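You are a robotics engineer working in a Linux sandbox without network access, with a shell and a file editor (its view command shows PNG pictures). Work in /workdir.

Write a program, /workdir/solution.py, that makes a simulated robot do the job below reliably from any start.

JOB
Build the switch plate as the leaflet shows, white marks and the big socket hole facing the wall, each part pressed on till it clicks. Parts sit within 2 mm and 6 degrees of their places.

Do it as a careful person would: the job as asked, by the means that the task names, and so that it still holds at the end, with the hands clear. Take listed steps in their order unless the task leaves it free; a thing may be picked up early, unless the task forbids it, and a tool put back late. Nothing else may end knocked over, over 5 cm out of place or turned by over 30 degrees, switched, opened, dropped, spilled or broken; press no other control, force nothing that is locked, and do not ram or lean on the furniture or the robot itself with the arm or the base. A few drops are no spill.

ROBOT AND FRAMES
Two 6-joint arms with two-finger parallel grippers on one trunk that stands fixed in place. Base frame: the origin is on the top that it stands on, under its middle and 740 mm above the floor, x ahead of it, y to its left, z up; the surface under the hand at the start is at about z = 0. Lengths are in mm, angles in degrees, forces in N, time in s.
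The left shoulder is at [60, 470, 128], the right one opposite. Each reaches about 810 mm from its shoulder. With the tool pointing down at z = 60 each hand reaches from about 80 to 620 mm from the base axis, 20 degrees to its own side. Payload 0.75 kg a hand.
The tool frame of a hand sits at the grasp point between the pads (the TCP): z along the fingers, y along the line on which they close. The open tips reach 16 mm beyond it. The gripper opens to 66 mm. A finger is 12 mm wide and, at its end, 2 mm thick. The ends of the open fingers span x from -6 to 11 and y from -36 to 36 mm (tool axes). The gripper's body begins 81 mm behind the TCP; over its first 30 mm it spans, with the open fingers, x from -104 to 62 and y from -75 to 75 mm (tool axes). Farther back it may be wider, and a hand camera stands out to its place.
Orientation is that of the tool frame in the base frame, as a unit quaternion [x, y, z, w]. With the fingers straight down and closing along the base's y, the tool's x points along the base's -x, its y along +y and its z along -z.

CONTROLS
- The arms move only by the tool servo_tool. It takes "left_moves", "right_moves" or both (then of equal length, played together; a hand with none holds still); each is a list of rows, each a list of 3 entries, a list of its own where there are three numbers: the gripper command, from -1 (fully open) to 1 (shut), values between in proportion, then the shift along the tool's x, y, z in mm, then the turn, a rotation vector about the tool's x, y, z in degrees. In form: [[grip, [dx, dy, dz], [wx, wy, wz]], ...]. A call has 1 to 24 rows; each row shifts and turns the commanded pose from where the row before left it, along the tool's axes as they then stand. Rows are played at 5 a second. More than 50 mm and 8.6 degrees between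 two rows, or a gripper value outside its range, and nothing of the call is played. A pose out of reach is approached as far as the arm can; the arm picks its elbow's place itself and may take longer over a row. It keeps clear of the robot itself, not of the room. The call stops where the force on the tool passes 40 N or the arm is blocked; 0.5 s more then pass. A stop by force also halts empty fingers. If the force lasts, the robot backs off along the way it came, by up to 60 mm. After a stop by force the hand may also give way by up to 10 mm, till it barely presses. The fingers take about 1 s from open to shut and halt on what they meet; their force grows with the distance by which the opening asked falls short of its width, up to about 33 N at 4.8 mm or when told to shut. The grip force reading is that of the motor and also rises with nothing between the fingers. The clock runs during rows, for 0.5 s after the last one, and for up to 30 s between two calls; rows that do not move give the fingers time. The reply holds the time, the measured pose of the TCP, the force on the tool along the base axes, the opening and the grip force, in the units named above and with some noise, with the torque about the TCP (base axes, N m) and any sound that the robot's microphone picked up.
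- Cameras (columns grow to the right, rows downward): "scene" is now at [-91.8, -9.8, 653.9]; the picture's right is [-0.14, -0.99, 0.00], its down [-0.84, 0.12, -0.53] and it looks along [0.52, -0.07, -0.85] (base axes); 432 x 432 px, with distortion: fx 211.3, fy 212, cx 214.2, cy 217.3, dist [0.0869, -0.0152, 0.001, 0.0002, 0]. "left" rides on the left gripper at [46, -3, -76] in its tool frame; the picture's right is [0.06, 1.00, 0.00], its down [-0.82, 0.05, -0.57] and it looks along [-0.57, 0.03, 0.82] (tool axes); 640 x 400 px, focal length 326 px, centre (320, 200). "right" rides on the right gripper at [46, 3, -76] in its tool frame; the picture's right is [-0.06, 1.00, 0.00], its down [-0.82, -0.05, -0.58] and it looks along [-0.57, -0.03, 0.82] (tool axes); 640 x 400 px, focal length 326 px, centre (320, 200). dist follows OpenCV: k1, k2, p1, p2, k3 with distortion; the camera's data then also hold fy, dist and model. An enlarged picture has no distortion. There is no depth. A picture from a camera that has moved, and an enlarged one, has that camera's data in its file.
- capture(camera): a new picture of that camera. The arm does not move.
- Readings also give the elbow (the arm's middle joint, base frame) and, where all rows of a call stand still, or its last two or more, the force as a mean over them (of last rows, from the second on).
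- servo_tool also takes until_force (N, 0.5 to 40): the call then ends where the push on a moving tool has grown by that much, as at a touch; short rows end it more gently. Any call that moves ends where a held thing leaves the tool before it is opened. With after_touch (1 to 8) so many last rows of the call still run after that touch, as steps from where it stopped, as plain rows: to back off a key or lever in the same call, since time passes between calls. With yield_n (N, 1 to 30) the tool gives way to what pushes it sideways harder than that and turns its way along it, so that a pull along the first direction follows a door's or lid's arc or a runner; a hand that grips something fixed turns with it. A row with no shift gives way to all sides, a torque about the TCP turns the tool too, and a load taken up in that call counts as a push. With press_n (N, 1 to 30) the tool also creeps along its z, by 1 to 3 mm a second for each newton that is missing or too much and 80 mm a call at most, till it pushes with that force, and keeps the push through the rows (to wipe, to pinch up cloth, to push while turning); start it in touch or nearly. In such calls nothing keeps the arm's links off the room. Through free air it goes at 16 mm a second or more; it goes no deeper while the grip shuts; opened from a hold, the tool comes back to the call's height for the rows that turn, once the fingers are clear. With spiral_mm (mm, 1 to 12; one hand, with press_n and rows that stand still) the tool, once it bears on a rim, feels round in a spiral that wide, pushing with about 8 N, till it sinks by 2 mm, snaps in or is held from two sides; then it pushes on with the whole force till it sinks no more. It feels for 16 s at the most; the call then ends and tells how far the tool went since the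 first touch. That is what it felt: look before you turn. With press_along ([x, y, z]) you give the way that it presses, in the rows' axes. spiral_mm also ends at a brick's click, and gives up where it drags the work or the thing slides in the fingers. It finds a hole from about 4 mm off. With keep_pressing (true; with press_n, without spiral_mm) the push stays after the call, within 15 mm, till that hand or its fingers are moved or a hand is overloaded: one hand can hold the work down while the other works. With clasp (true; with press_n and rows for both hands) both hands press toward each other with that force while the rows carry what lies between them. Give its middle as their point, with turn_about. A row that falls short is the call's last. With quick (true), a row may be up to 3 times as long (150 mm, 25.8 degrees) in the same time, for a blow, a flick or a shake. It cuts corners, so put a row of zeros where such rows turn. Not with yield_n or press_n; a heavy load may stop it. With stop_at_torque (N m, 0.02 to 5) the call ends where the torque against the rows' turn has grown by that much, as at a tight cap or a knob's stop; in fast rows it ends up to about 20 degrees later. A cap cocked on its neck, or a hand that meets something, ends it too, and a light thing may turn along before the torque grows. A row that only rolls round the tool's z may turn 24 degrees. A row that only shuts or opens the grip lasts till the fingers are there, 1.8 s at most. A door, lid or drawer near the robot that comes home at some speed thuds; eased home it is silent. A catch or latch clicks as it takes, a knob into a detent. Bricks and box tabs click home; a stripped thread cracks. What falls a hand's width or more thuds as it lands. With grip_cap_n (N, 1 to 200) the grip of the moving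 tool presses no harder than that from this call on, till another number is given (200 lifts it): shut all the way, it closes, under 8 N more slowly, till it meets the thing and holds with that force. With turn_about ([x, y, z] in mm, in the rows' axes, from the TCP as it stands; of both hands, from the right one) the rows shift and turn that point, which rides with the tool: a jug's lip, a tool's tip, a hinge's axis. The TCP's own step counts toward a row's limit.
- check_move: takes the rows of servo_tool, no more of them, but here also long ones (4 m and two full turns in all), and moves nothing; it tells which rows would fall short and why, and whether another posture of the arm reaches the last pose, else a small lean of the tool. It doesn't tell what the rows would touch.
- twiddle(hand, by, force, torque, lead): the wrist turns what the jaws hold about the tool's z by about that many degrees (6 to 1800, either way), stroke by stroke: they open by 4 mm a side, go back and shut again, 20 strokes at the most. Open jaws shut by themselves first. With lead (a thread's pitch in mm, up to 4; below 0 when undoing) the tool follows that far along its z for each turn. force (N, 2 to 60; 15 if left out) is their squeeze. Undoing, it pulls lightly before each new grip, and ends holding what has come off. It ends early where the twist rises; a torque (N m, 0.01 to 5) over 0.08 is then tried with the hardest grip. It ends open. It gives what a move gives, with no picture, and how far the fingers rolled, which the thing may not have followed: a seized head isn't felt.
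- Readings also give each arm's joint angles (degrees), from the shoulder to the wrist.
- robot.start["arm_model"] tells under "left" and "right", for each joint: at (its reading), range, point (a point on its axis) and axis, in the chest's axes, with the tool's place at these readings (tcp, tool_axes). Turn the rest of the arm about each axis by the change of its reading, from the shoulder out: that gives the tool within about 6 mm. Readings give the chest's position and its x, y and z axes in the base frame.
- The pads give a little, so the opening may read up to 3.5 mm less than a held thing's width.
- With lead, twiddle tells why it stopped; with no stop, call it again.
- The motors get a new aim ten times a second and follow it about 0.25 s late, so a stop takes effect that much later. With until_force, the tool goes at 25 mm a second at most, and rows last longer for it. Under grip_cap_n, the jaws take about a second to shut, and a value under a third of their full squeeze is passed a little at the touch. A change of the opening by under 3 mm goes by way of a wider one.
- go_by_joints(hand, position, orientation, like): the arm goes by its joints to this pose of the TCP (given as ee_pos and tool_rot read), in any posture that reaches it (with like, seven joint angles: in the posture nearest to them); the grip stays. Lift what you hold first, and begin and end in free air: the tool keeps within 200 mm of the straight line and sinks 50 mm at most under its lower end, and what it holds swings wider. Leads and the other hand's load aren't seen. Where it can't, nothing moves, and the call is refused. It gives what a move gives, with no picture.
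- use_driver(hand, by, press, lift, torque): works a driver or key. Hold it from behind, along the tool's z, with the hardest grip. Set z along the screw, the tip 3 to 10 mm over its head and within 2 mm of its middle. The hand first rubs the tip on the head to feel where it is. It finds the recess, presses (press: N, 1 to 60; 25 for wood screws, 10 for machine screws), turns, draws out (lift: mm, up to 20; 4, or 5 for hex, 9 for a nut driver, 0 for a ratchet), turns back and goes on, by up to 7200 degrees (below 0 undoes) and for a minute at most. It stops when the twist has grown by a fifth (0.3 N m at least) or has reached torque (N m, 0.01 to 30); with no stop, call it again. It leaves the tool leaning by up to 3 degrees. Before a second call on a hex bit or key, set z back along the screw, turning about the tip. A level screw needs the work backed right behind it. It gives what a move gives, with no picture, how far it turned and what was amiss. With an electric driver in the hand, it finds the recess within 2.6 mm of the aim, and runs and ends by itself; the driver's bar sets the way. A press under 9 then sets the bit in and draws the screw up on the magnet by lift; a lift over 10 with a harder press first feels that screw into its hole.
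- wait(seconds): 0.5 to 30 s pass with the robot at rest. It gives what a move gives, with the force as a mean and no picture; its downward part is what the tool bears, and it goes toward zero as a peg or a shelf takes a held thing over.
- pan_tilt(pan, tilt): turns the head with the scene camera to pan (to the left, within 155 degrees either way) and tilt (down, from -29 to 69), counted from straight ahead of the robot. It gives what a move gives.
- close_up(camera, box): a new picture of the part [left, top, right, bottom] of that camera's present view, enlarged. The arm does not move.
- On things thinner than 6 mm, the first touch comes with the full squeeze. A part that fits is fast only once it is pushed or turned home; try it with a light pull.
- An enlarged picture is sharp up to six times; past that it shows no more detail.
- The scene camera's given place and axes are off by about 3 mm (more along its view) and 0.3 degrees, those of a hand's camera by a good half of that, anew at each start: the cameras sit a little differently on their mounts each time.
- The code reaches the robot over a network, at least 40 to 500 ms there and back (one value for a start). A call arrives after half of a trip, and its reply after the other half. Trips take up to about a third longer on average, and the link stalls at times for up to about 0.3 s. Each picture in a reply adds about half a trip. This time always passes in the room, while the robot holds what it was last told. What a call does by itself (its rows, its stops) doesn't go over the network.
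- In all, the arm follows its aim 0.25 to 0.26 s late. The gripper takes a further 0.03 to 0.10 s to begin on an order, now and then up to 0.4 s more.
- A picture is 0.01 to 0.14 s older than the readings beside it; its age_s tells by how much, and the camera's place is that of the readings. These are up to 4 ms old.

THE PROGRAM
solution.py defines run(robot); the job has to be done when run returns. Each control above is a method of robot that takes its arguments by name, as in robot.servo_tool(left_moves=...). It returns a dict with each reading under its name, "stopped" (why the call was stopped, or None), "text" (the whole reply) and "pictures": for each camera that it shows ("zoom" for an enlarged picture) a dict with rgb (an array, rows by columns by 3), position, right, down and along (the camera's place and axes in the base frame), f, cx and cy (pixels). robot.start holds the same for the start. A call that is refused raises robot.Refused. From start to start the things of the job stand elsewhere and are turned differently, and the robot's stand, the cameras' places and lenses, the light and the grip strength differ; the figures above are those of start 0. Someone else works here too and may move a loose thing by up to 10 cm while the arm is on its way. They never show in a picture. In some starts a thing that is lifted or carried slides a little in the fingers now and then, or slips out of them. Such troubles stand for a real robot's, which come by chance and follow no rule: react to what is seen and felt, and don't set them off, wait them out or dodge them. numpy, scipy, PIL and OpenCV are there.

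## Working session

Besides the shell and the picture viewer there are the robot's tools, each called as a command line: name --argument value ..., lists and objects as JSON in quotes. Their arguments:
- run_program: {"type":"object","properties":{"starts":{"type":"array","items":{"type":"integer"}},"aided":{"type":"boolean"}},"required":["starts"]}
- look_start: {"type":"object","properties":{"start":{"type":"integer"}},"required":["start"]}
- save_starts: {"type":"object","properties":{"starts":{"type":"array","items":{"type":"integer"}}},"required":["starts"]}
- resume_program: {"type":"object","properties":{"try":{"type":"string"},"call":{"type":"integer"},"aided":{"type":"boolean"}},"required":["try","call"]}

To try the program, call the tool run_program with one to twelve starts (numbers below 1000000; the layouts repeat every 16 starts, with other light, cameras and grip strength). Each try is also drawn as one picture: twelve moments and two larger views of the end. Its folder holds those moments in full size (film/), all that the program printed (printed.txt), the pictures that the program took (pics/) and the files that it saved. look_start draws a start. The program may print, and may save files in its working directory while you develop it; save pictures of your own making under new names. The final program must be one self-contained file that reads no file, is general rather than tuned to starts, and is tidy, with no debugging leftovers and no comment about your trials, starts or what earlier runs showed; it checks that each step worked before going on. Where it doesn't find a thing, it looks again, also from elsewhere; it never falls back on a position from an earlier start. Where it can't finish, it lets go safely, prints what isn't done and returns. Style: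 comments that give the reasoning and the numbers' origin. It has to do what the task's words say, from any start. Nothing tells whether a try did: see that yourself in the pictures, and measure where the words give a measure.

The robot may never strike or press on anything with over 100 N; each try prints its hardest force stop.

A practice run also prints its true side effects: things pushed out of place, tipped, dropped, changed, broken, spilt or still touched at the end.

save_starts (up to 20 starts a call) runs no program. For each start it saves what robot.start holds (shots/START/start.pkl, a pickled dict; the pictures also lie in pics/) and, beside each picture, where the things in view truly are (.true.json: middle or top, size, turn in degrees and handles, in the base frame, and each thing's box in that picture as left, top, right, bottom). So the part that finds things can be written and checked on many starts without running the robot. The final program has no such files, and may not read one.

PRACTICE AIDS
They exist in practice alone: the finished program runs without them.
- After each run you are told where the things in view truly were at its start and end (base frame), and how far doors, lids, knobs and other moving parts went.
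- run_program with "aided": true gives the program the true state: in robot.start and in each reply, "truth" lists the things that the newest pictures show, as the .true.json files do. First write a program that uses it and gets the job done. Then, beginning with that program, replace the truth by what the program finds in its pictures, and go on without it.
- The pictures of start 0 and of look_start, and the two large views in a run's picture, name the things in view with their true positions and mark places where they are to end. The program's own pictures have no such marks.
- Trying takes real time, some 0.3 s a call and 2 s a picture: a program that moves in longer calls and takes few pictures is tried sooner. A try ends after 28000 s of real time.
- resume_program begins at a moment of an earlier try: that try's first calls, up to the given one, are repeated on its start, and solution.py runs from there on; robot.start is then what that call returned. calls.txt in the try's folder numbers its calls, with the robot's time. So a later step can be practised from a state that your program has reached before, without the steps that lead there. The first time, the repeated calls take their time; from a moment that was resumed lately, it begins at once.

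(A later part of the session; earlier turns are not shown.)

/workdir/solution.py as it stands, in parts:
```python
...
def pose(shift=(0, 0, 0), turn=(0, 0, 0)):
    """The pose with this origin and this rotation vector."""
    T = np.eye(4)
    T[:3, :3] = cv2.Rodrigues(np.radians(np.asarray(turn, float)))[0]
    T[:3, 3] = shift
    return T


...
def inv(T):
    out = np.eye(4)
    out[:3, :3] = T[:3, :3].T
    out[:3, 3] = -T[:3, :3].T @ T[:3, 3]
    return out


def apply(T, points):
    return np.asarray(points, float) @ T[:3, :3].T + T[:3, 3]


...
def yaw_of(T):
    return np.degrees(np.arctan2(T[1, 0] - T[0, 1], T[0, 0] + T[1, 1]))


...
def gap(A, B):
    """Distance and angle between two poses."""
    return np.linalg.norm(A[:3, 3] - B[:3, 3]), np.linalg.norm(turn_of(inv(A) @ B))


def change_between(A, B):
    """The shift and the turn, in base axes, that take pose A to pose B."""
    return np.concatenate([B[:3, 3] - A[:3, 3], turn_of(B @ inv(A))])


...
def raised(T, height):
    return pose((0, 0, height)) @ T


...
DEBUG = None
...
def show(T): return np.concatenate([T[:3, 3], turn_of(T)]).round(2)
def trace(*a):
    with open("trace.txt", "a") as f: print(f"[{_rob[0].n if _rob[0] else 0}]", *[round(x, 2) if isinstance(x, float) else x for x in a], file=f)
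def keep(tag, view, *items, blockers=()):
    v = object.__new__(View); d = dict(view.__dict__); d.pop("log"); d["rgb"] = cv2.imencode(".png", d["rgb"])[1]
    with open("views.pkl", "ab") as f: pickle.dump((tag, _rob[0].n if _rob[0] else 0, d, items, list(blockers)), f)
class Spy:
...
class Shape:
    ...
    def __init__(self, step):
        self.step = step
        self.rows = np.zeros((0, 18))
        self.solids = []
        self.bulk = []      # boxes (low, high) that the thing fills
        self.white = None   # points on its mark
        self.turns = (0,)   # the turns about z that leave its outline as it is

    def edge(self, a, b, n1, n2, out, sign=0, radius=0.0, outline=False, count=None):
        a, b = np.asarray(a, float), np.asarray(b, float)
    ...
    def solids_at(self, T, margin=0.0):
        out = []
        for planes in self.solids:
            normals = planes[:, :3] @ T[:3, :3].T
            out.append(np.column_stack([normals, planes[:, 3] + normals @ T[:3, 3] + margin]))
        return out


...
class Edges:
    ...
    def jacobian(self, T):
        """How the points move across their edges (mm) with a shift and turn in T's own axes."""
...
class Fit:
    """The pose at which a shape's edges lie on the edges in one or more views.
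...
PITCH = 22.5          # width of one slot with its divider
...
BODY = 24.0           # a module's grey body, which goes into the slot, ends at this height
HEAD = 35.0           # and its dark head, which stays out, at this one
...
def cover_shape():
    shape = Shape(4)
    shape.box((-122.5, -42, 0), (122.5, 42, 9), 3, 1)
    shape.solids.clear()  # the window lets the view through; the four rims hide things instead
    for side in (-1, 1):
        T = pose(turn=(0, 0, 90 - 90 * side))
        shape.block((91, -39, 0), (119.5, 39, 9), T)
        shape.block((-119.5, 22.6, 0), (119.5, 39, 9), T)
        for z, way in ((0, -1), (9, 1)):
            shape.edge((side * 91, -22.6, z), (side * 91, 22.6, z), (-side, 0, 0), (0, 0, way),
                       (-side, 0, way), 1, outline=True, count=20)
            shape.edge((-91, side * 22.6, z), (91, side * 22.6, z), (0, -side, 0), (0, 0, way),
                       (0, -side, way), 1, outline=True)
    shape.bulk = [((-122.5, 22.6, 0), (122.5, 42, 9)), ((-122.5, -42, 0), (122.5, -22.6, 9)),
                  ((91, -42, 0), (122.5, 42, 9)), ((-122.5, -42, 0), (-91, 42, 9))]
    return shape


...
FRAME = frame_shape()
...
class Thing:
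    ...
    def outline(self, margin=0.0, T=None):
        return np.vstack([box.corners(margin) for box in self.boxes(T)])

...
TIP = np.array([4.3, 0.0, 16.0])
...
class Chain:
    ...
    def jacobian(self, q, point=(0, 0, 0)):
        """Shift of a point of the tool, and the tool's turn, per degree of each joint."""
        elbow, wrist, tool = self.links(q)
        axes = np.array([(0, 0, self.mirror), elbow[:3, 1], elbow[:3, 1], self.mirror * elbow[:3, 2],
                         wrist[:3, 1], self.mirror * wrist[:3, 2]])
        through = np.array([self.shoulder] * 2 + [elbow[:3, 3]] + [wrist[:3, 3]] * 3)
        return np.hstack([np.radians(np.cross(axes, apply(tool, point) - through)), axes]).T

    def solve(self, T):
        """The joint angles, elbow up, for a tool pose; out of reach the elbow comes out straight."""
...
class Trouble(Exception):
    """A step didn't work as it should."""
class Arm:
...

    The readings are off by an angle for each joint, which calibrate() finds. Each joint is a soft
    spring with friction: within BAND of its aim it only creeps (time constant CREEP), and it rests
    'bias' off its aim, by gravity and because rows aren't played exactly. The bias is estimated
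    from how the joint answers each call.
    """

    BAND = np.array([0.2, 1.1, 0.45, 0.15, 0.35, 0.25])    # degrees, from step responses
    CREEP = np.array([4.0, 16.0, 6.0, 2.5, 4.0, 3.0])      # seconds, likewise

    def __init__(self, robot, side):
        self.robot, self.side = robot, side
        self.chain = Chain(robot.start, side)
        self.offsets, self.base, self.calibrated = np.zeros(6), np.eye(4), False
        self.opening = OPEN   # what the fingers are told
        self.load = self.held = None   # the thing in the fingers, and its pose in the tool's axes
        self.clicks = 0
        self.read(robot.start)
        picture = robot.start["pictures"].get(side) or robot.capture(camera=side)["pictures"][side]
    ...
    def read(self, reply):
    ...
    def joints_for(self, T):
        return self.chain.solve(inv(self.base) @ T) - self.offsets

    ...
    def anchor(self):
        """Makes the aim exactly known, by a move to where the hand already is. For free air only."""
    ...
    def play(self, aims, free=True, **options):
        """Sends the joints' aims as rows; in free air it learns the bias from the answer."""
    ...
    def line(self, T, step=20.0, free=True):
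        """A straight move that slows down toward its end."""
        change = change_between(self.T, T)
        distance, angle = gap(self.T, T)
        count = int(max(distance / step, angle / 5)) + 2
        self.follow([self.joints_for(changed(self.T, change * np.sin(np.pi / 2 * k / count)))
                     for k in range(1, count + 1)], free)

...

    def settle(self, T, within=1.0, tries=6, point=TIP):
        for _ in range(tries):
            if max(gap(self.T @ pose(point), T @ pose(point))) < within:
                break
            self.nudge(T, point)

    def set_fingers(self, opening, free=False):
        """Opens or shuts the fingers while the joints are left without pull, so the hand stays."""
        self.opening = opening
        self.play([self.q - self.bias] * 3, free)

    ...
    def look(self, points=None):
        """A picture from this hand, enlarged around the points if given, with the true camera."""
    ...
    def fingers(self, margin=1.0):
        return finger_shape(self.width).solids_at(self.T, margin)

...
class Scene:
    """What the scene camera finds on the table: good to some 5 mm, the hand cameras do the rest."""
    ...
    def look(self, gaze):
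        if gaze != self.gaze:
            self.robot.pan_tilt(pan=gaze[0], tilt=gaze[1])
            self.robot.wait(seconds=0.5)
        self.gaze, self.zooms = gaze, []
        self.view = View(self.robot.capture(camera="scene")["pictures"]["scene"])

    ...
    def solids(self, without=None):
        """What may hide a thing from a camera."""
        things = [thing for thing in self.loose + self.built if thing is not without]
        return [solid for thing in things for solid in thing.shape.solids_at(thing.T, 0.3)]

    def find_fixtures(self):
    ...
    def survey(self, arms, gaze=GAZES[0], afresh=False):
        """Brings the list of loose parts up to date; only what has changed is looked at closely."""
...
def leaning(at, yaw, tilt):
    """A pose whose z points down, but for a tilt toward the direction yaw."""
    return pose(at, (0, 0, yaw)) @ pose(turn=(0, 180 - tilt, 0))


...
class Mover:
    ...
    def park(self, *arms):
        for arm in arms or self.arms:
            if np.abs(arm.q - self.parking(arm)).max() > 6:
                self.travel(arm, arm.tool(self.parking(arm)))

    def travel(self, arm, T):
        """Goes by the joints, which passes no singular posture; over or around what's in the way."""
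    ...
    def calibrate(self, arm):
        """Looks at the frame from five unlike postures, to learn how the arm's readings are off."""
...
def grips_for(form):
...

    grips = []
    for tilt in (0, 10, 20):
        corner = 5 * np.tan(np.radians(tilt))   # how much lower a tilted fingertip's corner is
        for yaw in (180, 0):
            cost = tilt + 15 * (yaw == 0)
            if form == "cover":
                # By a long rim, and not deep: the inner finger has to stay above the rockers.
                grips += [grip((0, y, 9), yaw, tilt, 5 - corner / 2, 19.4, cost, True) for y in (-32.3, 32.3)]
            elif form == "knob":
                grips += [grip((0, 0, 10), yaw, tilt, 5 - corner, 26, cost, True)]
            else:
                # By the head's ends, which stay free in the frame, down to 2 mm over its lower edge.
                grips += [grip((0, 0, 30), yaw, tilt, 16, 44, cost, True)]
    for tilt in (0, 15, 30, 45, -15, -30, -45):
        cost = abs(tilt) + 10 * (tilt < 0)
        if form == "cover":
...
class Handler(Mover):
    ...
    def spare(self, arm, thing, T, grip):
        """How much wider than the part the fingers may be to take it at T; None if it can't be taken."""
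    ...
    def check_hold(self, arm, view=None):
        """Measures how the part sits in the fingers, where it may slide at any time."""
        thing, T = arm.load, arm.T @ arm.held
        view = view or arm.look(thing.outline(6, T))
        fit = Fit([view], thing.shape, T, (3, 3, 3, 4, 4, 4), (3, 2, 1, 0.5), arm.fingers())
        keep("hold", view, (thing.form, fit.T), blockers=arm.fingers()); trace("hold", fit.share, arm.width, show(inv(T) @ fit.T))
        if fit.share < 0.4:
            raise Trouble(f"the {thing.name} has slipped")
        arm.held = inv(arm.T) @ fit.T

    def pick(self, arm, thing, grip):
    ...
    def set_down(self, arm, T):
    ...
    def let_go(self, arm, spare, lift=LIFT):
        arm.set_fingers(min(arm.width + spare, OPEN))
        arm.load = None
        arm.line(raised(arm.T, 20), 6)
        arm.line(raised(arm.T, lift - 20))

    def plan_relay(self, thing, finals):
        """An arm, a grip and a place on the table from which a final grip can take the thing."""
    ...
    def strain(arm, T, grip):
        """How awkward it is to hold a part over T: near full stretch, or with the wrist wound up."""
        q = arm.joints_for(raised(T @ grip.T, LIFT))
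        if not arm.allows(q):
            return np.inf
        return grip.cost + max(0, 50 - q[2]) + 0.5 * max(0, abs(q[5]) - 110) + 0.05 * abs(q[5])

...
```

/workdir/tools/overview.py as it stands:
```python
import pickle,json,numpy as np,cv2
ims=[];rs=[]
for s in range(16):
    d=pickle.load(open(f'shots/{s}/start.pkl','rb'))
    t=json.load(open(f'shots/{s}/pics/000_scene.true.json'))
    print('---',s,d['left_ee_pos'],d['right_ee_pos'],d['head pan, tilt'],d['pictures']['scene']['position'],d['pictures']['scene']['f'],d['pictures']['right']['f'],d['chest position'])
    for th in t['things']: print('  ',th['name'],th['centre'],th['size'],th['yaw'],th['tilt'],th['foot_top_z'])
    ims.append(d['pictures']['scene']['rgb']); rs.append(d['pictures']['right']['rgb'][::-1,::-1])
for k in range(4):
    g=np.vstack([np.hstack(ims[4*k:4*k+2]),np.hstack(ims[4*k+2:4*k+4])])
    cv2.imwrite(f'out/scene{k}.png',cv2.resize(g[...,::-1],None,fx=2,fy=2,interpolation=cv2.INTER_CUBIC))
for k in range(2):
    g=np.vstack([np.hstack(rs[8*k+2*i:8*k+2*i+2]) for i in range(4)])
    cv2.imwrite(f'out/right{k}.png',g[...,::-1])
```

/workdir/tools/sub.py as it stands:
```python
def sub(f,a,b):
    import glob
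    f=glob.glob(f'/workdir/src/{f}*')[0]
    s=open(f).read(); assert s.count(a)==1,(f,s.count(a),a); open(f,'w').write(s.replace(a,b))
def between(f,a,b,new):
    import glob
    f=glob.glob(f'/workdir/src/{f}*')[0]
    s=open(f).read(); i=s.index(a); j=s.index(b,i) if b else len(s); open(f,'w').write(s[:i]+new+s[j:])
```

```bash
cd /workdir && ls runs/016_start29 runs/015_start13; sed -n 1,200p runs/015_start13/trace.txt | cut -c1-200 | grep -vE "cal |offsets" | head -130
```

```text
runs/015_start13:
calls.txt
film
film.png
pics
printed.txt
solution.py
trace.txt
views.pkl

runs/016_start29:
calls.txt
film
film.png
pics
printed.txt
solution.py
trace.txt
views.pkl
[42] mount [-3.52 -0.03  0.67  0.04  0.06 -0.07] 0.82
[71] mount [-2.38  1.74 -2.83 -0.03 -0.06  0.04] 0.95
[77] sight socket 0.98 [ 0.11 -0.32  1.68  0.31  0.23 -0.03] [ 269.89 -103.87    1.68] 0.39
[80] sight socket 0.95 [-0.16 -0.24 -0.15 -0.03 -0.14 -0.02] [ 269.73 -104.1     1.53] 0.3
[87] at grip [ 0.06  0.25 -0.6  -0.32  0.11 -0.05]
[88] shut 43.2 [-0.04  0.8  -0.67 -0.49  0.04 -0.19] 32.9
[90] hold 1.0 43.2 [ 0.26  0.11 -0.95  0.08 -0.01 -0.07]
[90] == socket 0
[94] hold 0.98 43.2 [ 0.24  0.15 -0.25  0.24 -0.38 -0.08]
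[94] high 0.94 frame [ 0.57  0.56 -0.11  0.01 -0.05 -0.09] REL [-0.39 -0.35 38.98  0.41 -0.5   0.16] [ 9.2 11.9  3.3]
[101] hold 0.97 43.2 [-0.01 -0.39  0.04 -0.66  0.04  0.2 ]
[101] low 0.92 frame [ 0.79  0.64 -0.21 -0.03 -0.02 -0.06] REL [-0.63 -0.62 26.97 -0.64  0.11  0.11] [6.5 9.9 2.1]
[102]  n [-0.53 -0.73 26.87 -0.64  0.1   0.11] [6.09 8.48 1.4 ]
[103]  n [-0.54 -0.62 26.97 -0.63  0.12  0.11] [ 2.34  4.17 -0.18]
[104]  n [-0.57 -0.52 27.07 -0.63  0.15  0.09] [ 1.82  2.88 -0.5 ]
[105]  n [-0.46 -0.42 27.17 -0.63  0.15  0.07] [ 1.86  2.83 -0.36]
[106]  n [-0.48 -0.3  27.38 -0.61  0.18  0.07] [ 1.31  2.77 -0.51]
[107]  n [ 0.03 -0.08 27.76 -0.59  0.04  0.06] [-6.79 -8.74 -3.79]
[108]  n [-0.1   0.04 27.96 -0.56  0.08  0.06] [-2.73 -4.54 -2.06]
[109]  n [-0.22  0.05 28.07 -0.54  0.1   0.07] [-0.67 -1.47 -0.28]
[110]  n [-0.11  0.51 27.87 -0.43  0.09 -0.34] [5.22 6.38 1.91]
[111]  n [-0.1   0.4  27.87 -0.44  0.08 -0.33] [2.81 3.41 0.05]
[112]  n [ 0.18  0.86 27.66 -0.24 -0.03 -0.09] [5.39 6.79 1.6 ]
[113]  n [ 0.2   0.24 27.55 -0.39 -0.05 -0.08] [ 1.89  2.38 -0.64]
[114]  n [ 0.19  0.04 27.75 -0.39 -0.05 -0.07] [0.98 1.45 0.33]
[115]  n [-0.4   0.3  27.47 -0.3   0.08 -0.15] [5.1  5.98 2.45]
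[116]  n [ 0.43 -0.42 26.24 -0.44 -0.1  -0.15] [7.88 9.85 2.28]
[117]  n [ 1.4  -0.33 26.29 -0.32 -0.46  0.02] [-4.02 -5.06 -2.28]
[118] hold 0.97 43.2 [-0.17  0.09 -0.05  0.14  0.27 -0.04]
[118] in 0.91 frame [ 0.59  0.58 -0.35 -0.03 -0.02 -0.06] REL [ 1.42 -0.19 26.38 -0.18 -0.19 -0.02] [-4.02 -5.06 -2.28]
[119]  p 16 [ 0.53 -0.78 18.02 -0.13  0.07  0.03] [ 7.96 10.3   3.46]
[120]  p 8 [ 0.02 -0.18 15.95  0.    0.23  0.02] [3.31 4.1  4.29]
[121]  p 2 [-0.03 -0.14 11.67  0.06  0.31  0.02] [2.42 3.52 5.02]
[122]  p -3 [-0.14  0.05  6.48  0.2   0.34  0.16] [-3.58 -4.56  1.1 ]
[123]  p -8 [-0.11 -0.05  3.08  0.21  0.31  0.08] [-0.21 -0.62  2.92]
[124]   >> servo_tool None ['heard: snap']
[124]  p -14 [ 0.25 -0.32  1.57  0.26  0.24  0.12] [ 3.77  4.24 13.97]
[125]  p -20 [ 0.16 -0.29  1.52  0.45  0.49  0.03] [ 3.84  4.58 19.81]
[126] hold 0.93 43.2 [ 0.36 -0.15  0.26 -0.24 -0.49 -0.  ]
[126] pressed 0.91 frame [ 0.76  0.37 -0.19 -0.1   0.24  0.07] REL [ 0.47 -0.06  1.3   0.29 -0.27 -0.11] [ 3.84  4.58 19.81]
[128] hold 0.91 43.2 [ 0.01 -0.15  0.08 -0.34  0.02  0.08]
[128] eased 0.91 frame [ 0.66  0.55 -0.31 -0.08  0.24  0.08] REL [ 0.46 -0.25  1.3  -0.04 -0.22 -0.05] [ 4.85  5.6  -1.12]
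[132] sight socket 1.0 [ 0.58 -0.75  2.05  0.1   0.19  0.04] [386.88 -34.43  24.05] 0.22
[139] sight red switch 0.86 [-1.76 -2.16  2.89  0.17 -0.15  0.05] [ 274.69 -226.62    2.89] 0.22
[141] sight red switch 0.9 [-0.19  0.68 -0.45  0.36  0.53  0.28] [ 274.5  -225.94    2.44] 0.65
[148] at grip [-0.15 -0.61 -0.31 -0.38  0.07  0.27]
[149] shut 43.2 [ 0.17 -0.84 -0.09 -0.21  0.14  0.07] 32.4
[151] hold 1.0 43.2 [ 0.26 -0.48 -1.24 -0.75 -0.15 -0.14]
[151] == red switch 15
[155] hold 0.9 43.2 [-0.7   1.11 -4.26  2.07  0.87  0.64]
[155] high 0.99 frame [-0.81  0.09  0.03 -0.09 -0.02 -0.08] REL [-0.82  1.04 37.46  2.16  0.94  0.9 ] [5.6 5.8 2.5]
[169] hold 0.9 43.2 [ 0.13 -0.01 -0.02 -0.02 -0.23 -0.02]
[169] low 0.98 frame [-0.87  0.21  0.21 -0.03 -0.07  0.  ] REL [-0.21  0.57 31.78  0.25  0.41 -0.06] [-3.59 -4.49  0.94]
[170]  n [ 1.14  0.78 31.69  0.27  0.12 -0.15] [-3.05 -4.14 -2.22]
[171]  n [-1.45  0.58 30.54  0.4   0.57  0.02] [3.97 3.81 1.13]
[172]  n [-1.19  0.11 30.72  0.33  0.5   0.04] [-2.46 -2.3  -2.14]
[173]  n [-0.76  0.07 30.7   0.27  0.47  0.  ] [4.31 5.58 0.7 ]
[174]  n [-0.67  0.17 30.71  0.28  0.48  0.09] [2.93 3.97 0.36]
[175]  n [-0.57  0.18 30.71  0.29  0.48  0.08] [2.75 3.61 0.03]
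[176]  n [ 0.67  0.38 30.72  0.3   0.19  0.1 ] [-0.15 -0.73 -1.53]
[177]  n [-0.35  1.51 30.72  0.56  0.48 -0.02] [5.61 5.89 1.5 ]
[178]  n [-0.69  0.31 30.52  0.31  0.51 -0.02] [ 1.53  1.68 -0.68]
[179]  n [-0.45 -0.04 30.7   0.26  0.45 -0.01] [-2.11 -2.33 -2.21]
[180]  n [-0.58  0.08 30.91  0.29  0.49 -0.01] [-1.59 -1.68 -2.16]
[181]  n [-0.45  0.07 31.    0.27  0.46 -0.01] [ 0.17  0.67 -1.22]
[182]  n [-0.46  0.29 31.01  0.29  0.47 -0.03] [ 0.47  0.85 -1.02]
[183]  n [ 0.79  0.78 31.52  0.42  0.17  0.01] [-2.47 -3.15 -2.11]
[184]  n [ 0.93  0.33 31.8   0.36  0.12 -0.06] [-5.67 -7.73 -3.57]
[185]  n [ 0.09 -0.16 32.21  0.39  0.15 -0.06] [-7.09 -9.68 -3.68]
[186] hold 0.91 43.2 [ 0.01 -0.04 -0.03 -0.05  0.01  0.01]
[186] in 0.99 frame [-0.97  0.17  0.03 -0.07 -0.04 -0.04] REL [ 0.2  -0.19 32.34  0.39  0.13 -0.01] [-7.09 -9.68 -3.68]
[187]  p 16 [-2.12  2.13 25.91  0.96  0.92 -0.1 ] [1.09 1.53 5.89]
[188]  p 8 [-2.04  0.81 19.71  0.72  0.96  0.17] [0.61 0.89 6.41]
[189]  p 2 [-2.37  0.95 17.23  0.76  1.    0.17] [-1.55 -0.67  9.38]
[190]  p -3 [-2.48  1.06 12.74  0.78  1.03  0.26] [-1.77 -2.1  10.59]
[191]  p -8 [-2.16  0.96 10.04  0.78  1.01  0.34] [-1.67 -1.9  13.93]
[192]  p -14 [-2.72  1.11  7.51  0.94  1.22  0.26] [-1.68 -2.19 19.68]
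[193]   >> servo_tool None ['heard: snap']
[193]  p -20 [-2.78  1.08  2.65  1.02  1.31  0.25] [-4.26 -5.49 16.79]
[194] hold 0.63 43.2 [ 2.29  0.23  1.25  0.39 -3.27  0.81]
[194] pressed 0.98 frame [-0.99  0.16  0.34 -0.25 -0.11 -0.02] REL [-0.47  1.39  3.58  1.61 -1.9   0.99] [-4.26 -5.49 16.79]
[196] hold 0.61 43.2 [ 0.4  -0.01 -0.06 -0.01 -0.64 -0.08]
[196] eased 0.98 frame [-0.82  0.17  0.07 -0.26 -0.09 -0.09] REL [-0.    1.33  2.88  1.58 -2.59  0.97] [-1.41 -2.99  1.99]
[200] sight red switch 0.99 [ 0.41  1.47  3.01 -1.46  0.13  0.27] [386.72 -65.95  25.01] 1.47
[208] sight blue switch 0.93 [-1.32  0.02  1.79  0.31 -0.02 -0.18] [238.21  91.68   1.79] 0.31
[210] sight blue switch 0.96 [-0.24  0.    0.11 -0.05 -0.24 -0.01] [237.97  91.69   1.9 ] 0.36
[218] at grip [-0.45 -0.25  0.32  0.08  0.05 -0.04]
[219] shut 43.2 [-0.65  0.35  0.22 -0.19  0.03  0.09] 33.2
[221] hold 1.0 43.2 [ 0.29 -0.08 -0.29 -0.24  0.16  0.09]
[221] == blue switch 10
[225] hold 0.94 43.2 [ 0.14  0.07 -0.2   0.08 -0.52 -0.06]
[225] high 0.95 frame [ 0.61  0.26 -0.41 -0.22  0.13  0.08] REL [-1.12 -0.36 43.73  0.4  -0.55  0.15] [5.3 5.5 2.4]
[238] hold 0.95 43.2 [ 0.28 -0.26  0.52 -0.21  0.11  0.14]
[238] low 0.95 frame [ 0.5   0.17 -0.23 -0.21  0.09  0.16] REL [ 0.2  -0.61 26.96 -0.59 -0.19  0.21] [-1.91 -1.64 -1.24]
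[239]  n [ 0.21 -0.41 27.06 -0.6  -0.21  0.2 ] [-2.72 -2.99 -0.27]
[240]  n [ 0.1  -0.29 27.17 -0.58 -0.18  0.2 ] [-2.7  -2.67 -0.51]
[241]  n [-0.17  0.42 27.3  -0.44 -0.07  0.15] [-1.67 -1.96  0.95]
[242]  n [-0.16  0.41 27.09 -0.45 -0.08  0.15] [-0.38 -0.18  0.15]
[243]  n [-0.16  0.36 27.09 -0.5  -0.08 -0.14] [-1.82 -1.82 -0.67]
[244]  n [ 0.93 -0.28 26.94 -0.65 -0.37  0.03] [-3.1  -3.77 -0.38]
[245]  n [ 0.98  0.96 26.66 -0.31 -0.41 -0.01] [ 0.71 -0.29  1.35]
[246]  n [ 0.31 -0.8  26.13 -0.38 -0.5   0.29] [4.4  3.81 2.14]
[247]  n [ 0.1  -0.92 26.23 -0.39 -0.51  0.31] [-4.15 -4.8  -0.96]
[248]  n [ 0.34 -1.12 26.41 -0.5  -0.57  0.03] [-8.34 -8.35 -2.64]
[249]  n [-0.68 -0.06 26.66 -0.31 -0.38  0.  ] [-3.31 -3.11 -0.24]
[250]  n [-0.71  0.22 26.47 -0.23 -0.32  0.07] [3.47 4.21 0.99]
[251]  n [-0.37 -0.03 26.26 -0.28 -0.38  0.07] [4.13 5.03 0.98]
[252]  n [ 0.63 -0.81 24.93 -0.39 -0.52  0.15] [3.54 4.93 1.86]
[253]  n [ 0.75 -0.93 24.72 -0.42 -0.55  0.15] [0.74 1.03 0.91]
[254]  n [ 0.75 -0.82 24.72 -0.41 -0.54  0.14] [-3.58 -3.48 -0.62]
[255] hold 0.9 43.2 [-0.35  0.46 -0.58  0.54  0.01 -0.32]
[255] in 0.96 frame [ 0.76  0.45 -0.22 -0.21  0.1   0.2 ] REL [ 0.15 -0.64 24.13  0.14 -0.54 -0.21] [-3.58 -3.48 -0.62]
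[256]  p 16 [-0.16  0.09 20.52  0.13  0.01 -0.31] [2.41 2.43 3.29]
[257]  p 8 [-0.09  0.02 16.94  0.23  0.1  -0.32] [-1.43 -1.73  5.06]
[258]  p 2 [ 0.1   0.22 12.56  0.28  0.2  -0.41] [-1.08 -1.64  7.86]
[259]  p -3 [ 0.01  0.33  9.19  0.32  0.4  -0.15] [-2.47 -2.87  8.85]
[260]  p -8 [-0.19  0.66  7.44  0.44  0.6  -0.29] [-1.21 -2.07 14.2 ]
[261]  p -14 [-0.5   0.43  2.75  0.44  0.67 -0.31] [-2.97 -3.82 13.63]
[262]   >> servo_tool None ['heard: snap']
[262]  p -20 [-0.55  0.52  0.78  0.5   0.78 -0.24] [-4.79 -6.54 20.52]
[263] hold 0.81 43.2 [ 0.58 -0.12  1.06  0.19 -0.01 -0.1 ]
[263] pressed 0.97 frame [ 0.7   0.34  0.05 -0.15  0.09  0.08] REL [ 0.09  0.45  1.56  0.62  0.79 -0.22] [-4.79 -6.54 20.52]
[265] hold 0.83 43.2 [ 0.03  0.43 -0.02  0.68 -0.06 -0.45]
[265] eased 0.97 frame [ 0.74  0.46 -0.11 -0.09  0.06  0.07] REL [ 0.2   0.82  1.6   1.21  0.73 -0.68] [-3.04 -4.02 -0.82]
[269] sight blue switch 0.9 [ 0.71 -1.64  1.81  0.1  -0.35 -0.02] [387.01 -91.56  23.81] 0.37
[276] sight regulator 0.97 [ 0.9  -0.65  0.85 -0.33  0.1   0.18] [ 468.42 -390.96    0.85] 0.34
[281] sight regulator 0.93 [ 0.11 -0.07  0.41  0.11 -0.07 -0.03] [ 468.53 -391.03    1.26] 0.22
[288] at grip [-0.07  0.28 -0.59 -0.14  0.16  0.07]
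[289] shut 43.4 [-0.56 -0.22 -0.46  0.03  0.09 -0.05] 33.2
[291] hold 0.81 43.4 [ 0.83  0.07 -6.07  0.05 -4.93 -0.05]
```

```bash
cd /workdir
cat > src/60_job.py <<'E'

# ---------------------------------------------------------------- building

# The leaflet's steps: each part, where it ends in the frame's axes, and how far above that it first
# meets what it has to fit into. Socket and regulator take two slots each, a switch takes one.
Step = collections.namedtuple("Step", "name place rim")
SEAT = -22.0
STEPS = [Step(name, pose((slots * PITCH, 0, SEAT)), BODY) for name, slots in (
    ("socket", -3), ("red switch", -1.5), ("blue switch", -0.5), ("regulator", 1),
    ("black switch", 2.5), ("black switch", 3.5))]
STEPS += [Step("knob", pose((PITCH, 0, SEAT + HEAD)), 11.0), Step("cover", pose(), SEAT + HEAD)]

# A part finds its way in from 1.3 mm off; if it catches, the next tries aim around the first.
AIMS = [(0, 0), (0, 0), (0.9, 0), (-0.9, 0), (0, 0.9), (0, -0.9),
        (1.2, 1.2), (-1.2, -1.2), (1.2, -1.2), (-1.2, 1.2)]


class Builder(Handler):
    """The right hand builds; the left one brings over what the right can't reach."""

    def find(self, name):
        self.park()
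        for k, gaze in enumerate(Scene.GAZES[:1] + Scene.GAZES):
            self.scene.survey(self.arms, gaze, afresh=k > 0)
            trace("survey", [(t.name, t.T[:2, 3].round()) for t in self.scene.loose], [b.T[:2, 3].round() for b in self.scene.strange])
            things = [thing for thing in self.scene.loose if thing.name == name]
            if things:
                return min(things, key=lambda thing: gap(thing.T, self.scene.frame)[0])
        raise Trouble(f"the {name} is nowhere to be seen")

    def fetch(self, step):
        """Gets the part into the right hand, held so that it can be built in."""
        for _ in range(3):
            thing = self.find(step.name)
            finals = [grip for grip in grips_for(thing.form) if grip.final
                      and self.strain(self.right, self.scene.frame @ step.place, grip) < np.inf]
            for grip, turn in itertools.product(finals, thing.shape.alike):
                T = thing.T @ pose(turn=(0, 0, turn))
                if self.spare(self.right, thing, T, grip):
                    thing.T = T
                    trace("==", step.name, grip.cost)
                    self.pick(self.right, thing, grip)
                    return thing
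            arm, grip, T = self.plan_relay(thing, finals)
            trace("== relay", step.name, arm.side, grip.cost, show(T))
            if not arm.calibrated:
                self.calibrate(arm)
                continue
            self.pick(arm, thing, grip)
            self.set_down(arm, T)
        raise Trouble(f"the {step.name} didn't get within the right hand's reach")

    def see_seat(self, step, view, thing, T):
        """Where the part belongs, by the frame in the hand's own picture: that is free of the arm's errors."""
        blockers = self.right.fingers() + self.scene.solids(thing) + thing.shape.solids_at(T, 0.5)
        fit = Fit([view], FRAME, self.scene.frame, (3, 3, 3, 0.5, 0.5, 0.5), (3, 2, 1, 0.5), blockers)
        keep("seat", view, ("frame", fit.T), blockers=blockers); trace("seat", fit.share, fit.count, show(inv(self.scene.frame) @ fit.T), "REL", show(inv(fit.T @ step.place) @ T))
        if fit.share < 0.4:
            raise Trouble("the hand's camera doesn't find the frame")
        return fit.T @ step.place

    def take_aim(self, step):
        arm, view = self.right, self.right.look()
        self.check_hold(arm, view)
        return self.see_seat(step, view, arm.load, arm.T @ arm.held)

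    def engage(self, step, start, depth):
        """Lowers the held part from the start height until it is depth below its rim."""
        arm = self.right
        seat = self.scene.frame @ step.place
        self.travel(arm, raised(seat @ inv(arm.held), start + 20))
        for aim in AIMS:
            seat = self.take_aim(step) @ pose((*aim, 0))
            arm.line(raised(seat @ inv(arm.held), start + 4), 6)
            if self.sink(seat, step.rim + 5, start):
                seat = self.take_aim(step) @ pose((*aim, 0))
                if self.sink(seat, step.rim - depth, step.rim):
                    return seat
            trace("CAUGHT", aim)
            arm.line(raised(arm.T, start + 8 - (inv(seat) @ arm.T @ arm.held)[2, 3]), 4, free=False)
            arm.anchor()
        raise Trouble(f"the {step.name} doesn't go in")

    def sink(self, seat, height, edge):
        """Lets the shoulder down bit by bit while the other joints keep the part over its seat.

        Just above the edge it waits till the part is in line. Tells whether the height was reached.
        """
        arm = self.right
        reach = np.abs(arm.load.outline(T=np.eye(4))[:, :2]).max()
        shoulder, waited = arm.q[1] + 0.4, 0
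        for _ in range(60):
            off = inv(seat) @ arm.T @ arm.held
            above = off[2, 3] - edge
            trace("  sink", show(off), round(shoulder - arm.q[1], 2), arm.force[2])
            if off[2, 3] < height:
                return True
            # The shoulder's friction holds up to 1.7 degrees of pull; more is borne by the part.
            if shoulder - arm.q[1] > 2.0:
                break
            error = np.linalg.norm(off[:2, 3]) + 0.7 * reach * np.radians(abs(yaw_of(off)))
            waited = waited + 1 if above > 0 and error > 0.5 + 0.15 * above and waited < 4 else 0
            shoulder += 0.17 * (waited == 0)
            arm.steer(raised(seat, off[2, 3]) @ inv(arm.held), arm.held[:3, 3], reach, shoulder, above > 1)
        return False

    def press(self):
        """Pushes straight down, harder and harder, until a click is heard."""
        arm = self.right
        clicks, start = arm.clicks, arm.T
        for force in range(6, 34, 4):
            arm.push(raised(start, arm.T[2, 3] - start[2, 3]), force)
            trace("  press", force, change_between(start, arm.T), arm.force)
            if arm.clicks > clicks:
                break
        arm.push(arm.T, 0)
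        return arm.clicks > clicks

    def inspect(self, step, thing, heights):
        """Finds a part that was let go over its seat, and gives its pose from there."""
        arm = self.right
        view = arm.look()
        seat = self.see_seat(step, view, thing, raised(self.scene.frame @ step.place, max(heights)))
        blockers = arm.fingers() + self.scene.solids(thing) + FRAME.solids_at(seat @ inv(step.place))
        fit = max((Fit([view], thing.shape, raised(seat, height), (2, 2, 3, 3, 3, 3), (2.5, 1.5, 1, 0.5), blockers)
                   for height in heights), key=lambda fit: fit.share)
        keep("inspect", view, (thing.form, fit.T), blockers=blockers); trace("inspect", thing.name, fit.share, show(inv(seat) @ fit.T))
        if fit.share < 0.5:
            raise Trouble(f"the {thing.name} isn't in its place")
        thing.T = fit.T
        return inv(seat) @ fit.T

    def fit_module(self, step, thing):
        arm = self.right
        # It starts over the neighbour's rocker and ends with the fingertips just over the frame.
        self.engage(step, 39, 8)
        arm.set_fingers(arm.width + 9)
        arm.load = None
        self.inspect(step, thing, (1, 5, 9, 13, 17))
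        tool = arm.T.copy()
        tool[:3, 3] += apply(thing.T, (0, 0, 28)) - apply(tool, TIP)
        if gap(tool, arm.T)[0] > 2:
            arm.line(tool, 3)
            arm.settle(tool, 1.2)
        arm.set_fingers(0)
        trace("regrip", apply(inv(thing.T) @ arm.T, TIP), arm.width)
        clicked = self.press()
        self.let_go(arm, 12, 25)
        return clicked

    def fit_knob(self, step, thing):
        self.engage(step, step.rim + 8, 5)
        clicked = self.press()
        self.let_go(self.right, 12, 25)
        return clicked

    def fit_cover(self, step, thing):
        arm = self.right
        seat = self.engage(step, 24, 2)
        self.let_go(arm, 6, 45)
        self.inspect(step, thing, (1, 5, 9, 13))
        arm.opening = 62
        tool = seat @ leaning((0, 0, 11), 180, 0) @ pose(-TIP)
        arm.line(raised(tool, 30))
        arm.line(raised(tool, 8), 5)
        arm.settle(raised(tool, 8), 1.5)
        arm.line(tool, 2, free=False)
        clicked = self.press()
        arm.line(raised(arm.T, 50), 10)
        return clicked

    def build(self, step):
        thing = self.fetch(step)
        fit = {"knob": self.fit_knob, "cover": self.fit_cover}.get(thing.form, self.fit_module)
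        clicked = fit(step, thing)
        off = self.inspect(step, thing, (0, 3))
        trace("DONE", step.name, clicked, show(off))
        thing.T = self.scene.frame @ step.place
        self.scene.built.append(thing)

    def recover(self):
        for arm in self.arms:
            arm.load = None
            if arm.T[2, 3] < 140:
                self.let_go(arm, 20)


def run(robot):
    robot = Spy(robot)  # DEBUG
    builder = Builder(robot)
    builder.park()
    builder.scene.find_fixtures()
    builder.scene.survey(builder.arms)
    builder.calibrate(builder.right)
    for step in STEPS:
        for _ in range(3):
            try:
                builder.build(step)
                break
            except Trouble as trouble:
                trace("TROUBLE", trouble)
                print(trouble)
                builder.recover()
        else:
            break
    builder.park()
E
cat > /tmp/e.py <<'E'
exec(open('/workdir/tools/sub.py').read())
sub('20',"""        self.turns = (0,)   # the turns about z that leave its outline as it is
""","""        self.turns = (0,)   # the turns about z that leave its outline as it is
        self.alike = (0,)   # and those that make no difference at all
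""")
sub('25',"""((-122.5, -42, 0), (-91, 42, 9))]
""","""((-122.5, -42, 0), (-91, 42, 9))]
    shape.alike = (0, 180)
""")
sub('35',"""    def settle(self""",'''    def steer(self, T, point, reach, shoulder, free):
        """Like nudge, with the height left to the shoulder's given aim; reach is the load's size."""
        lever = np.radians(reach)
        weights = np.array([10, 10, 0.3, 1 + 4 * lever, 1 + 4 * lever, 1 + 8 * lever])
        J = self.chain.jacobian(self.q + self.offsets, point) * weights[:, None]
        wanted = weights * change_between(self.T @ pose(point), T @ pose(point))
        error = np.linalg.solve(J.T @ J + np.diag([3, 1e3, 4, 3, 3, 1]) ** 2, J.T @ wanted)
        aim = self.q + 0.8 * error + np.clip(0.25 * self.CREEP * error, -0.6 * self.BAND, 0.6 * self.BAND)
        aim[1] = shoulder
        bias = self.bias[1]
        self.play([aim - self.bias] * 3, free)
        self.bias[1] = bias

    def push(self, T, force):
        """Holds pose T and pushes the fingertips down, by aiming each spring past it for its torque."""
        lever = np.degrees(self.chain.jacobian(self.q + self.offsets, TIP)[2]) / 1000
        aim = self.joints_for(T) - self.bias - force * lever / self.STIFFNESS
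        self.play(np.linspace(self.chain.solve(self.aim), aim, 4)[[1, 2, 3, 3]], free=False)

    def settle(self''')
sub('35',"""# seconds, likewise
""","""# seconds, likewise
    STIFFNESS = np.array([0.75, 4.6, 3.96, 1.36, 0.65, 0.18])   # N m per degree, from the force readings
""")
sub('55',"""                grips += [grip((0, y, 9), yaw, tilt, 5 - corner / 2, 19.4, cost, True) for y in (-32.3, 32.3)]""",
"""                grips += [grip((7, y, 9), yaw, tilt, 5 - corner / 2, 19.4, cost, True) for y in (-32.3, 32.3)]""")
between('55',"        fit = Fit([view], thing.shape, T, (3, 3, 3, 4, 4, 4)","        if fit.share < 0.4",'''        blockers = arm.fingers() + self.scene.solids() + FRAME.solids_at(self.scene.frame)
        fits = []
        # Between the pads it can slide along the tool's x and z, and swivel about its y.
        for x, swivel, z in itertools.product((0, -5, 5), (0, -8, 8, -18, 18), (0, 5, 10)):
            guess = arm.T @ pose(TIP + (x, 0, z - 8), (0, swivel, 0)) @ pose((0, 0, 8) - TIP) @ arm.held
            fits.append(Fit([view], thing.shape, guess, (3, 3, 3, 4, 4, 4), (3, 2, 1, 0.5), blockers))
            if fits[-1].share > 0.85:
                break
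        fit = max(fits, key=lambda fit: fit.share)
        keep("hold", view, (thing.form, fit.T), blockers=blockers); trace("hold", len(fits), fit.share, arm.width, show(inv(T) @ fit.T), "tip", apply(inv(fit.T) @ arm.T, TIP))
''')
E
python3 /tmp/e.py; cat > tools/b.sh <<'E'
cd /workdir && cat src/[0-9]*.py > solution.py && python3 -c "
import ast,sys;ast.parse(open('solution.py').read())" && (python3 -m pyflakes solution.py 2>/dev/null | head) ; wc -l solution.py
E
sh tools/b.sh; python3 tools/overview.py | head -60
```

```text
1576 solution.py
--- 0 [356.6, 219.2, 228.4] [347.6, -66.5, 226.9] [-8.1, 58.0] [-91.8  -9.8 653.9] 211.3 326.3 [0.0, -0.0, 128.1]
   socket module [497.0, 118.0, 18.0] [44.0, 44.0, 35.0] 152.0 0 [0.0, 35.0]
   red switch module [548.0, -449.0, 19.0] [22.0, 44.0, 37.0] -82.0 0 [0.0, 37.0]
   blue switch module [174.0, 5.0, 19.0] [22.0, 44.0, 37.0] -71.0 0 [0.0, 37.0]
   fan regulator module [261.0, -369.0, 23.0] [44.0, 44.0, 46.0] -115.0 0 [0.0, 46.0]
   black switch module [345.0, 262.0, 19.0] [22.0, 44.0, 37.0] 69.0 0 [0.0, 37.0]
   black switch module [398.0, -478.0, 19.0] [22.0, 44.0, 37.0] 107.0 0 [0.0, 37.0]
   fan knob [387.0, 46.0, 8.0] [28.0, 27.0, 16.0] -125.0 0 [0.0, 16.0]
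   cover plate [511.0, -81.0, 15.0] [245.0, 84.0, 9.0] -92.0 14 [0.0, 29.0]
   cover rest [488.0, -162.0, 8.0] [226.0, 90.0, 16.0] -90.0 0 [0.0, 16.0]
   switch plate leaflet [682.0, -147.0, 133.0] [420.0, 193.0, 265.0] -91.0 0 [0.0, 265.0]
   parts bin [670.0, 350.0, 63.0] [150.0, 235.0, 125.0] -90.0 0 [0.0, 125.0]
--- 1 [320.4, 269.5, 229.1] [285.8, -49.7, 253.7] [-15.5, 56.3] [-91.9 -19.  656. ] 177.4 326.3 [-0.0, 0.1, 127.9]
   socket module [503.0, 162.0, 18.0] [44.0, 44.0, 35.0] -174.0 0 [0.0, 35.0]
   red switch module [448.0, -356.0, 19.0] [22.0, 44.0, 37.0] 42.0 0 [0.0, 37.0]
   blue switch module [170.0, 203.0, 19.0] [22.0, 44.0, 37.0] -3.0 0 [0.0, 37.0]
   fan regulator module [247.0, -474.0, 23.0] [44.0, 44.0, 46.0] 167.0 0 [0.0, 46.0]
   black switch module [352.0, 140.0, 19.0] [22.0, 44.0, 37.0] -42.0 0 [0.0, 37.0]
   black switch module [223.0, -348.0, 19.0] [22.0, 44.0, 37.0] 52.0 0 [0.0, 37.0]
   fan knob [355.0, 46.0, 8.0] [28.0, 27.0, 16.0] 94.0 0 [0.0, 16.0]
   cover plate [479.0, -13.0, 19.0] [245.0, 84.0, 9.0] 77.0 6 [0.0, 37.0]
   cover rest [498.0, -143.0, 8.0] [226.0, 90.0, 16.0] -88.0 0 [0.0, 16.0]
   parts bin [670.0, 350.0, 63.0] [150.0, 235.0, 125.0] -90.0 0 [0.0, 125.0]
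   switch plate leaflet [671.0, -160.0, 133.0] [420.0, 193.0, 265.0] -92.0 0 [0.0, 265.0]
--- 2 [317.7, 156.9, 264.6] [337.7, -106.6, 228.0] [-12.9, 47.4] [-82.6 -17.8 667.8] 168.3 326.3 [0.0, 0.1, 128.1]
   socket module [577.0, 148.0, 18.0] [44.0, 44.0, 35.0] 81.0 0 [0.0, 35.0]
   red switch module [495.0, -282.0, 19.0] [22.0, 44.0, 37.0] 138.0 0 [0.0, 37.0]
   blue switch module [206.0, 91.0, 19.0] [22.0, 44.0, 37.0] 9.0 0 [0.0, 37.0]
   fan regulator module [453.0, -420.0, 23.0] [44.0, 44.0, 46.0] 2.0 0 [0.0, 46.0]
   black switch module [197.0, -125.0, 19.0] [22.0, 44.0, 37.0] 9.0 0 [0.0, 37.0]
   black switch module [355.0, -429.0, 19.0] [22.0, 44.0, 37.0] -156.0 0 [0.0, 37.0]
   fan knob [327.0, 125.0, 8.0] [28.0, 27.0, 16.0] -70.0 0 [0.0, 16.0]
   cover plate [480.0, -50.0, 20.0] [245.0, 84.0, 9.0] 97.0 4 [11.0, 29.0]
   cover rest [524.0, -73.0, 8.0] [226.0, 90.0, 16.0] -88.0 0 [0.0, 16.0]
   switch plate leaflet [721.0, -148.0, 133.0] [420.0, 193.0, 265.0] -87.0 0 [0.0, 265.0]
--- 3 [344.7, 81.7, 227.0] [307.7, -176.0, 275.3] [-18.5, 53.0] [-89.7 -23.5 660.2] 165.2 326.3 [-0.1, 0.0, 128.1]
   socket module [400.0, 104.0, 18.0] [44.0, 44.0, 35.0] -37.0 0 [0.0, 35.0]
   red switch module [78.0, -237.0, 19.0] [22.0, 44.0, 37.0] 108.0 0 [0.0, 37.0]
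   blue switch module [139.0, 36.0, 19.0] [22.0, 44.0, 37.0] -47.0 0 [0.0, 37.0]
   fan regulator module [343.0, -409.0, 23.0] [44.0, 44.0, 46.0] -38.0 0 [0.0, 46.0]
   black switch module [99.0, -174.0, 19.0] [22.0, 44.0, 37.0] 90.0 0 [0.0, 37.0]
   black switch module [224.0, -506.0, 19.0] [22.0, 44.0, 37.0] -6.0 0 [0.0, 37.0]
   fan knob [169.0, 101.0, 8.0] [28.0, 27.0, 16.0] 149.0 0 [0.0, 16.0]
   cover plate [443.0, -96.0, 21.0] [245.0, 84.0, 9.0] -96.0 0 [16.0, 25.0]
   cover rest [443.0, -96.0, 8.0] [226.0, 90.0, 16.0] -96.0 0 [0.0, 16.0]
   switch plate leaflet [622.0, -143.0, 133.0] [420.0, 193.0, 265.0] -89.0 0 [0.0, 265.0]
   parts bin [620.0, 350.0, 63.0] [150.0, 235.0, 125.0] -90.0 0 [0.0, 125.0]
--- 4 [309.7, 172.8, 277.6] [341.7, -91.8, 227.7] [-7.3, 50.9] [-84.5  -9.7 662.9] 175.1 326.3 [0.1, -0.1, 127.9]
   socket module [485.0, 82.0, 18.0] [44.0, 44.0, 35.0] -52.0 0 [0.0, 35.0]
   red switch module [573.0, -486.0, 19.0] [22.0, 44.0, 37.0] -63.0 0 [0.0, 37.0]
   blue switch module [184.0, -69.0, 19.0] [22.0, 44.0, 37.0] -126.0 0 [0.0, 37.0]
   fan regulator module [253.0, -172.0, 23.0] [44.0, 44.0, 46.0] -102.0 0 [0.0, 46.0]
   black switch module [484.0, 207.0, 19.0] [22.0, 44.0, 37.0] 116.0 0 [0.0, 37.0]
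   black switch module [310.0, -386.0, 19.0] [22.0, 44.0, 37.0] 15.0 0 [0.0, 37.0]
   fan knob [285.0, 95.0, 8.0] [28.0, 27.0, 16.0] -35.0 0 [0.0, 16.0]
   cover plate [490.0, -99.0, 19.0] [245.0, 84.0, 9.0] -91.0 3 [12.0, 26.0]
   cover rest [534.0, -154.0, 8.0] [226.0, 90.0, 16.0] -90.0 0 [0.0, 16.0]
   switch plate leaflet [711.0, -169.0, 133.0] [420.0, 193.0, 265.0] -85.0 0 [0.0, 265.0]
--- 5 [271.3, 228.3, 314.4] [345.1, -79.7, 226.6] [-10.2, 61.0] [-95.5 -11.6 650.4] 181.5 326.3 [-0.2, -0.1, 127.9]
   socket module [640.0, 178.0, 18.0] [44.0, 44.0, 35.0] 167.0 0 [0.0, 35.0]
```

run_program --starts '[0]' --aided true

```text
start 0: the program ran to its end; ended at 1130 s after 744 calls; force stops 0; side effects: none; picture: runs/017_start0/film.png
truly, at the start (base frame, mm): socket module middle [497.0, 118.0, 18.0], turned 152.0 degrees; red switch module middle [548.0, -449.0, 19.0], turned -82.0 degrees; blue switch module middle [174.0, 5.0, 19.0], turned -71.0 degrees; fan regulator module middle [261.0, -369.0, 23.0], turned -115.0 degrees; black switch module middle [345.0, 262.0, 19.0], turned 69.0 degrees; black switch module middle [398.0, -478.0, 19.0], turned 107.0 degrees; fan knob middle [387.0, 46.0, 8.0], turned -125.0 degrees; cover plate middle [511.0, -81.0, 15.0], turned -92.0 degrees; cover rest middle [488.0, -162.0, 8.0], turned -90.0 degrees; switch plate leaflet middle [682.0, -147.0, 133.0], turned -91.0 degrees; parts bin middle [670.0, 350.0, 63.0], turned -90.0 degrees
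truly, at the end (base frame, mm): socket module middle [340.0, -82.0, 40.0], turned -90.0 degrees; red switch module middle [340.0, -116.0, 41.0], turned -90.0 degrees; blue switch module middle [340.0, -139.0, 41.0], turned -90.0 degrees; fan regulator module middle [340.0, -172.0, 45.0], turned -90.0 degrees; black switch module middle [340.0, -229.0, 44.0], turned -90.0 degrees; black switch module middle [340.0, -206.0, 43.0], turned -90.0 degrees; fan knob middle [340.0, -172.0, 66.0], turned -87.0 degrees; cover plate middle [340.0, -150.0, 51.0], turned -90.0 degrees; cover rest middle [487.0, -162.0, 8.0], turned -89.0 degrees
```

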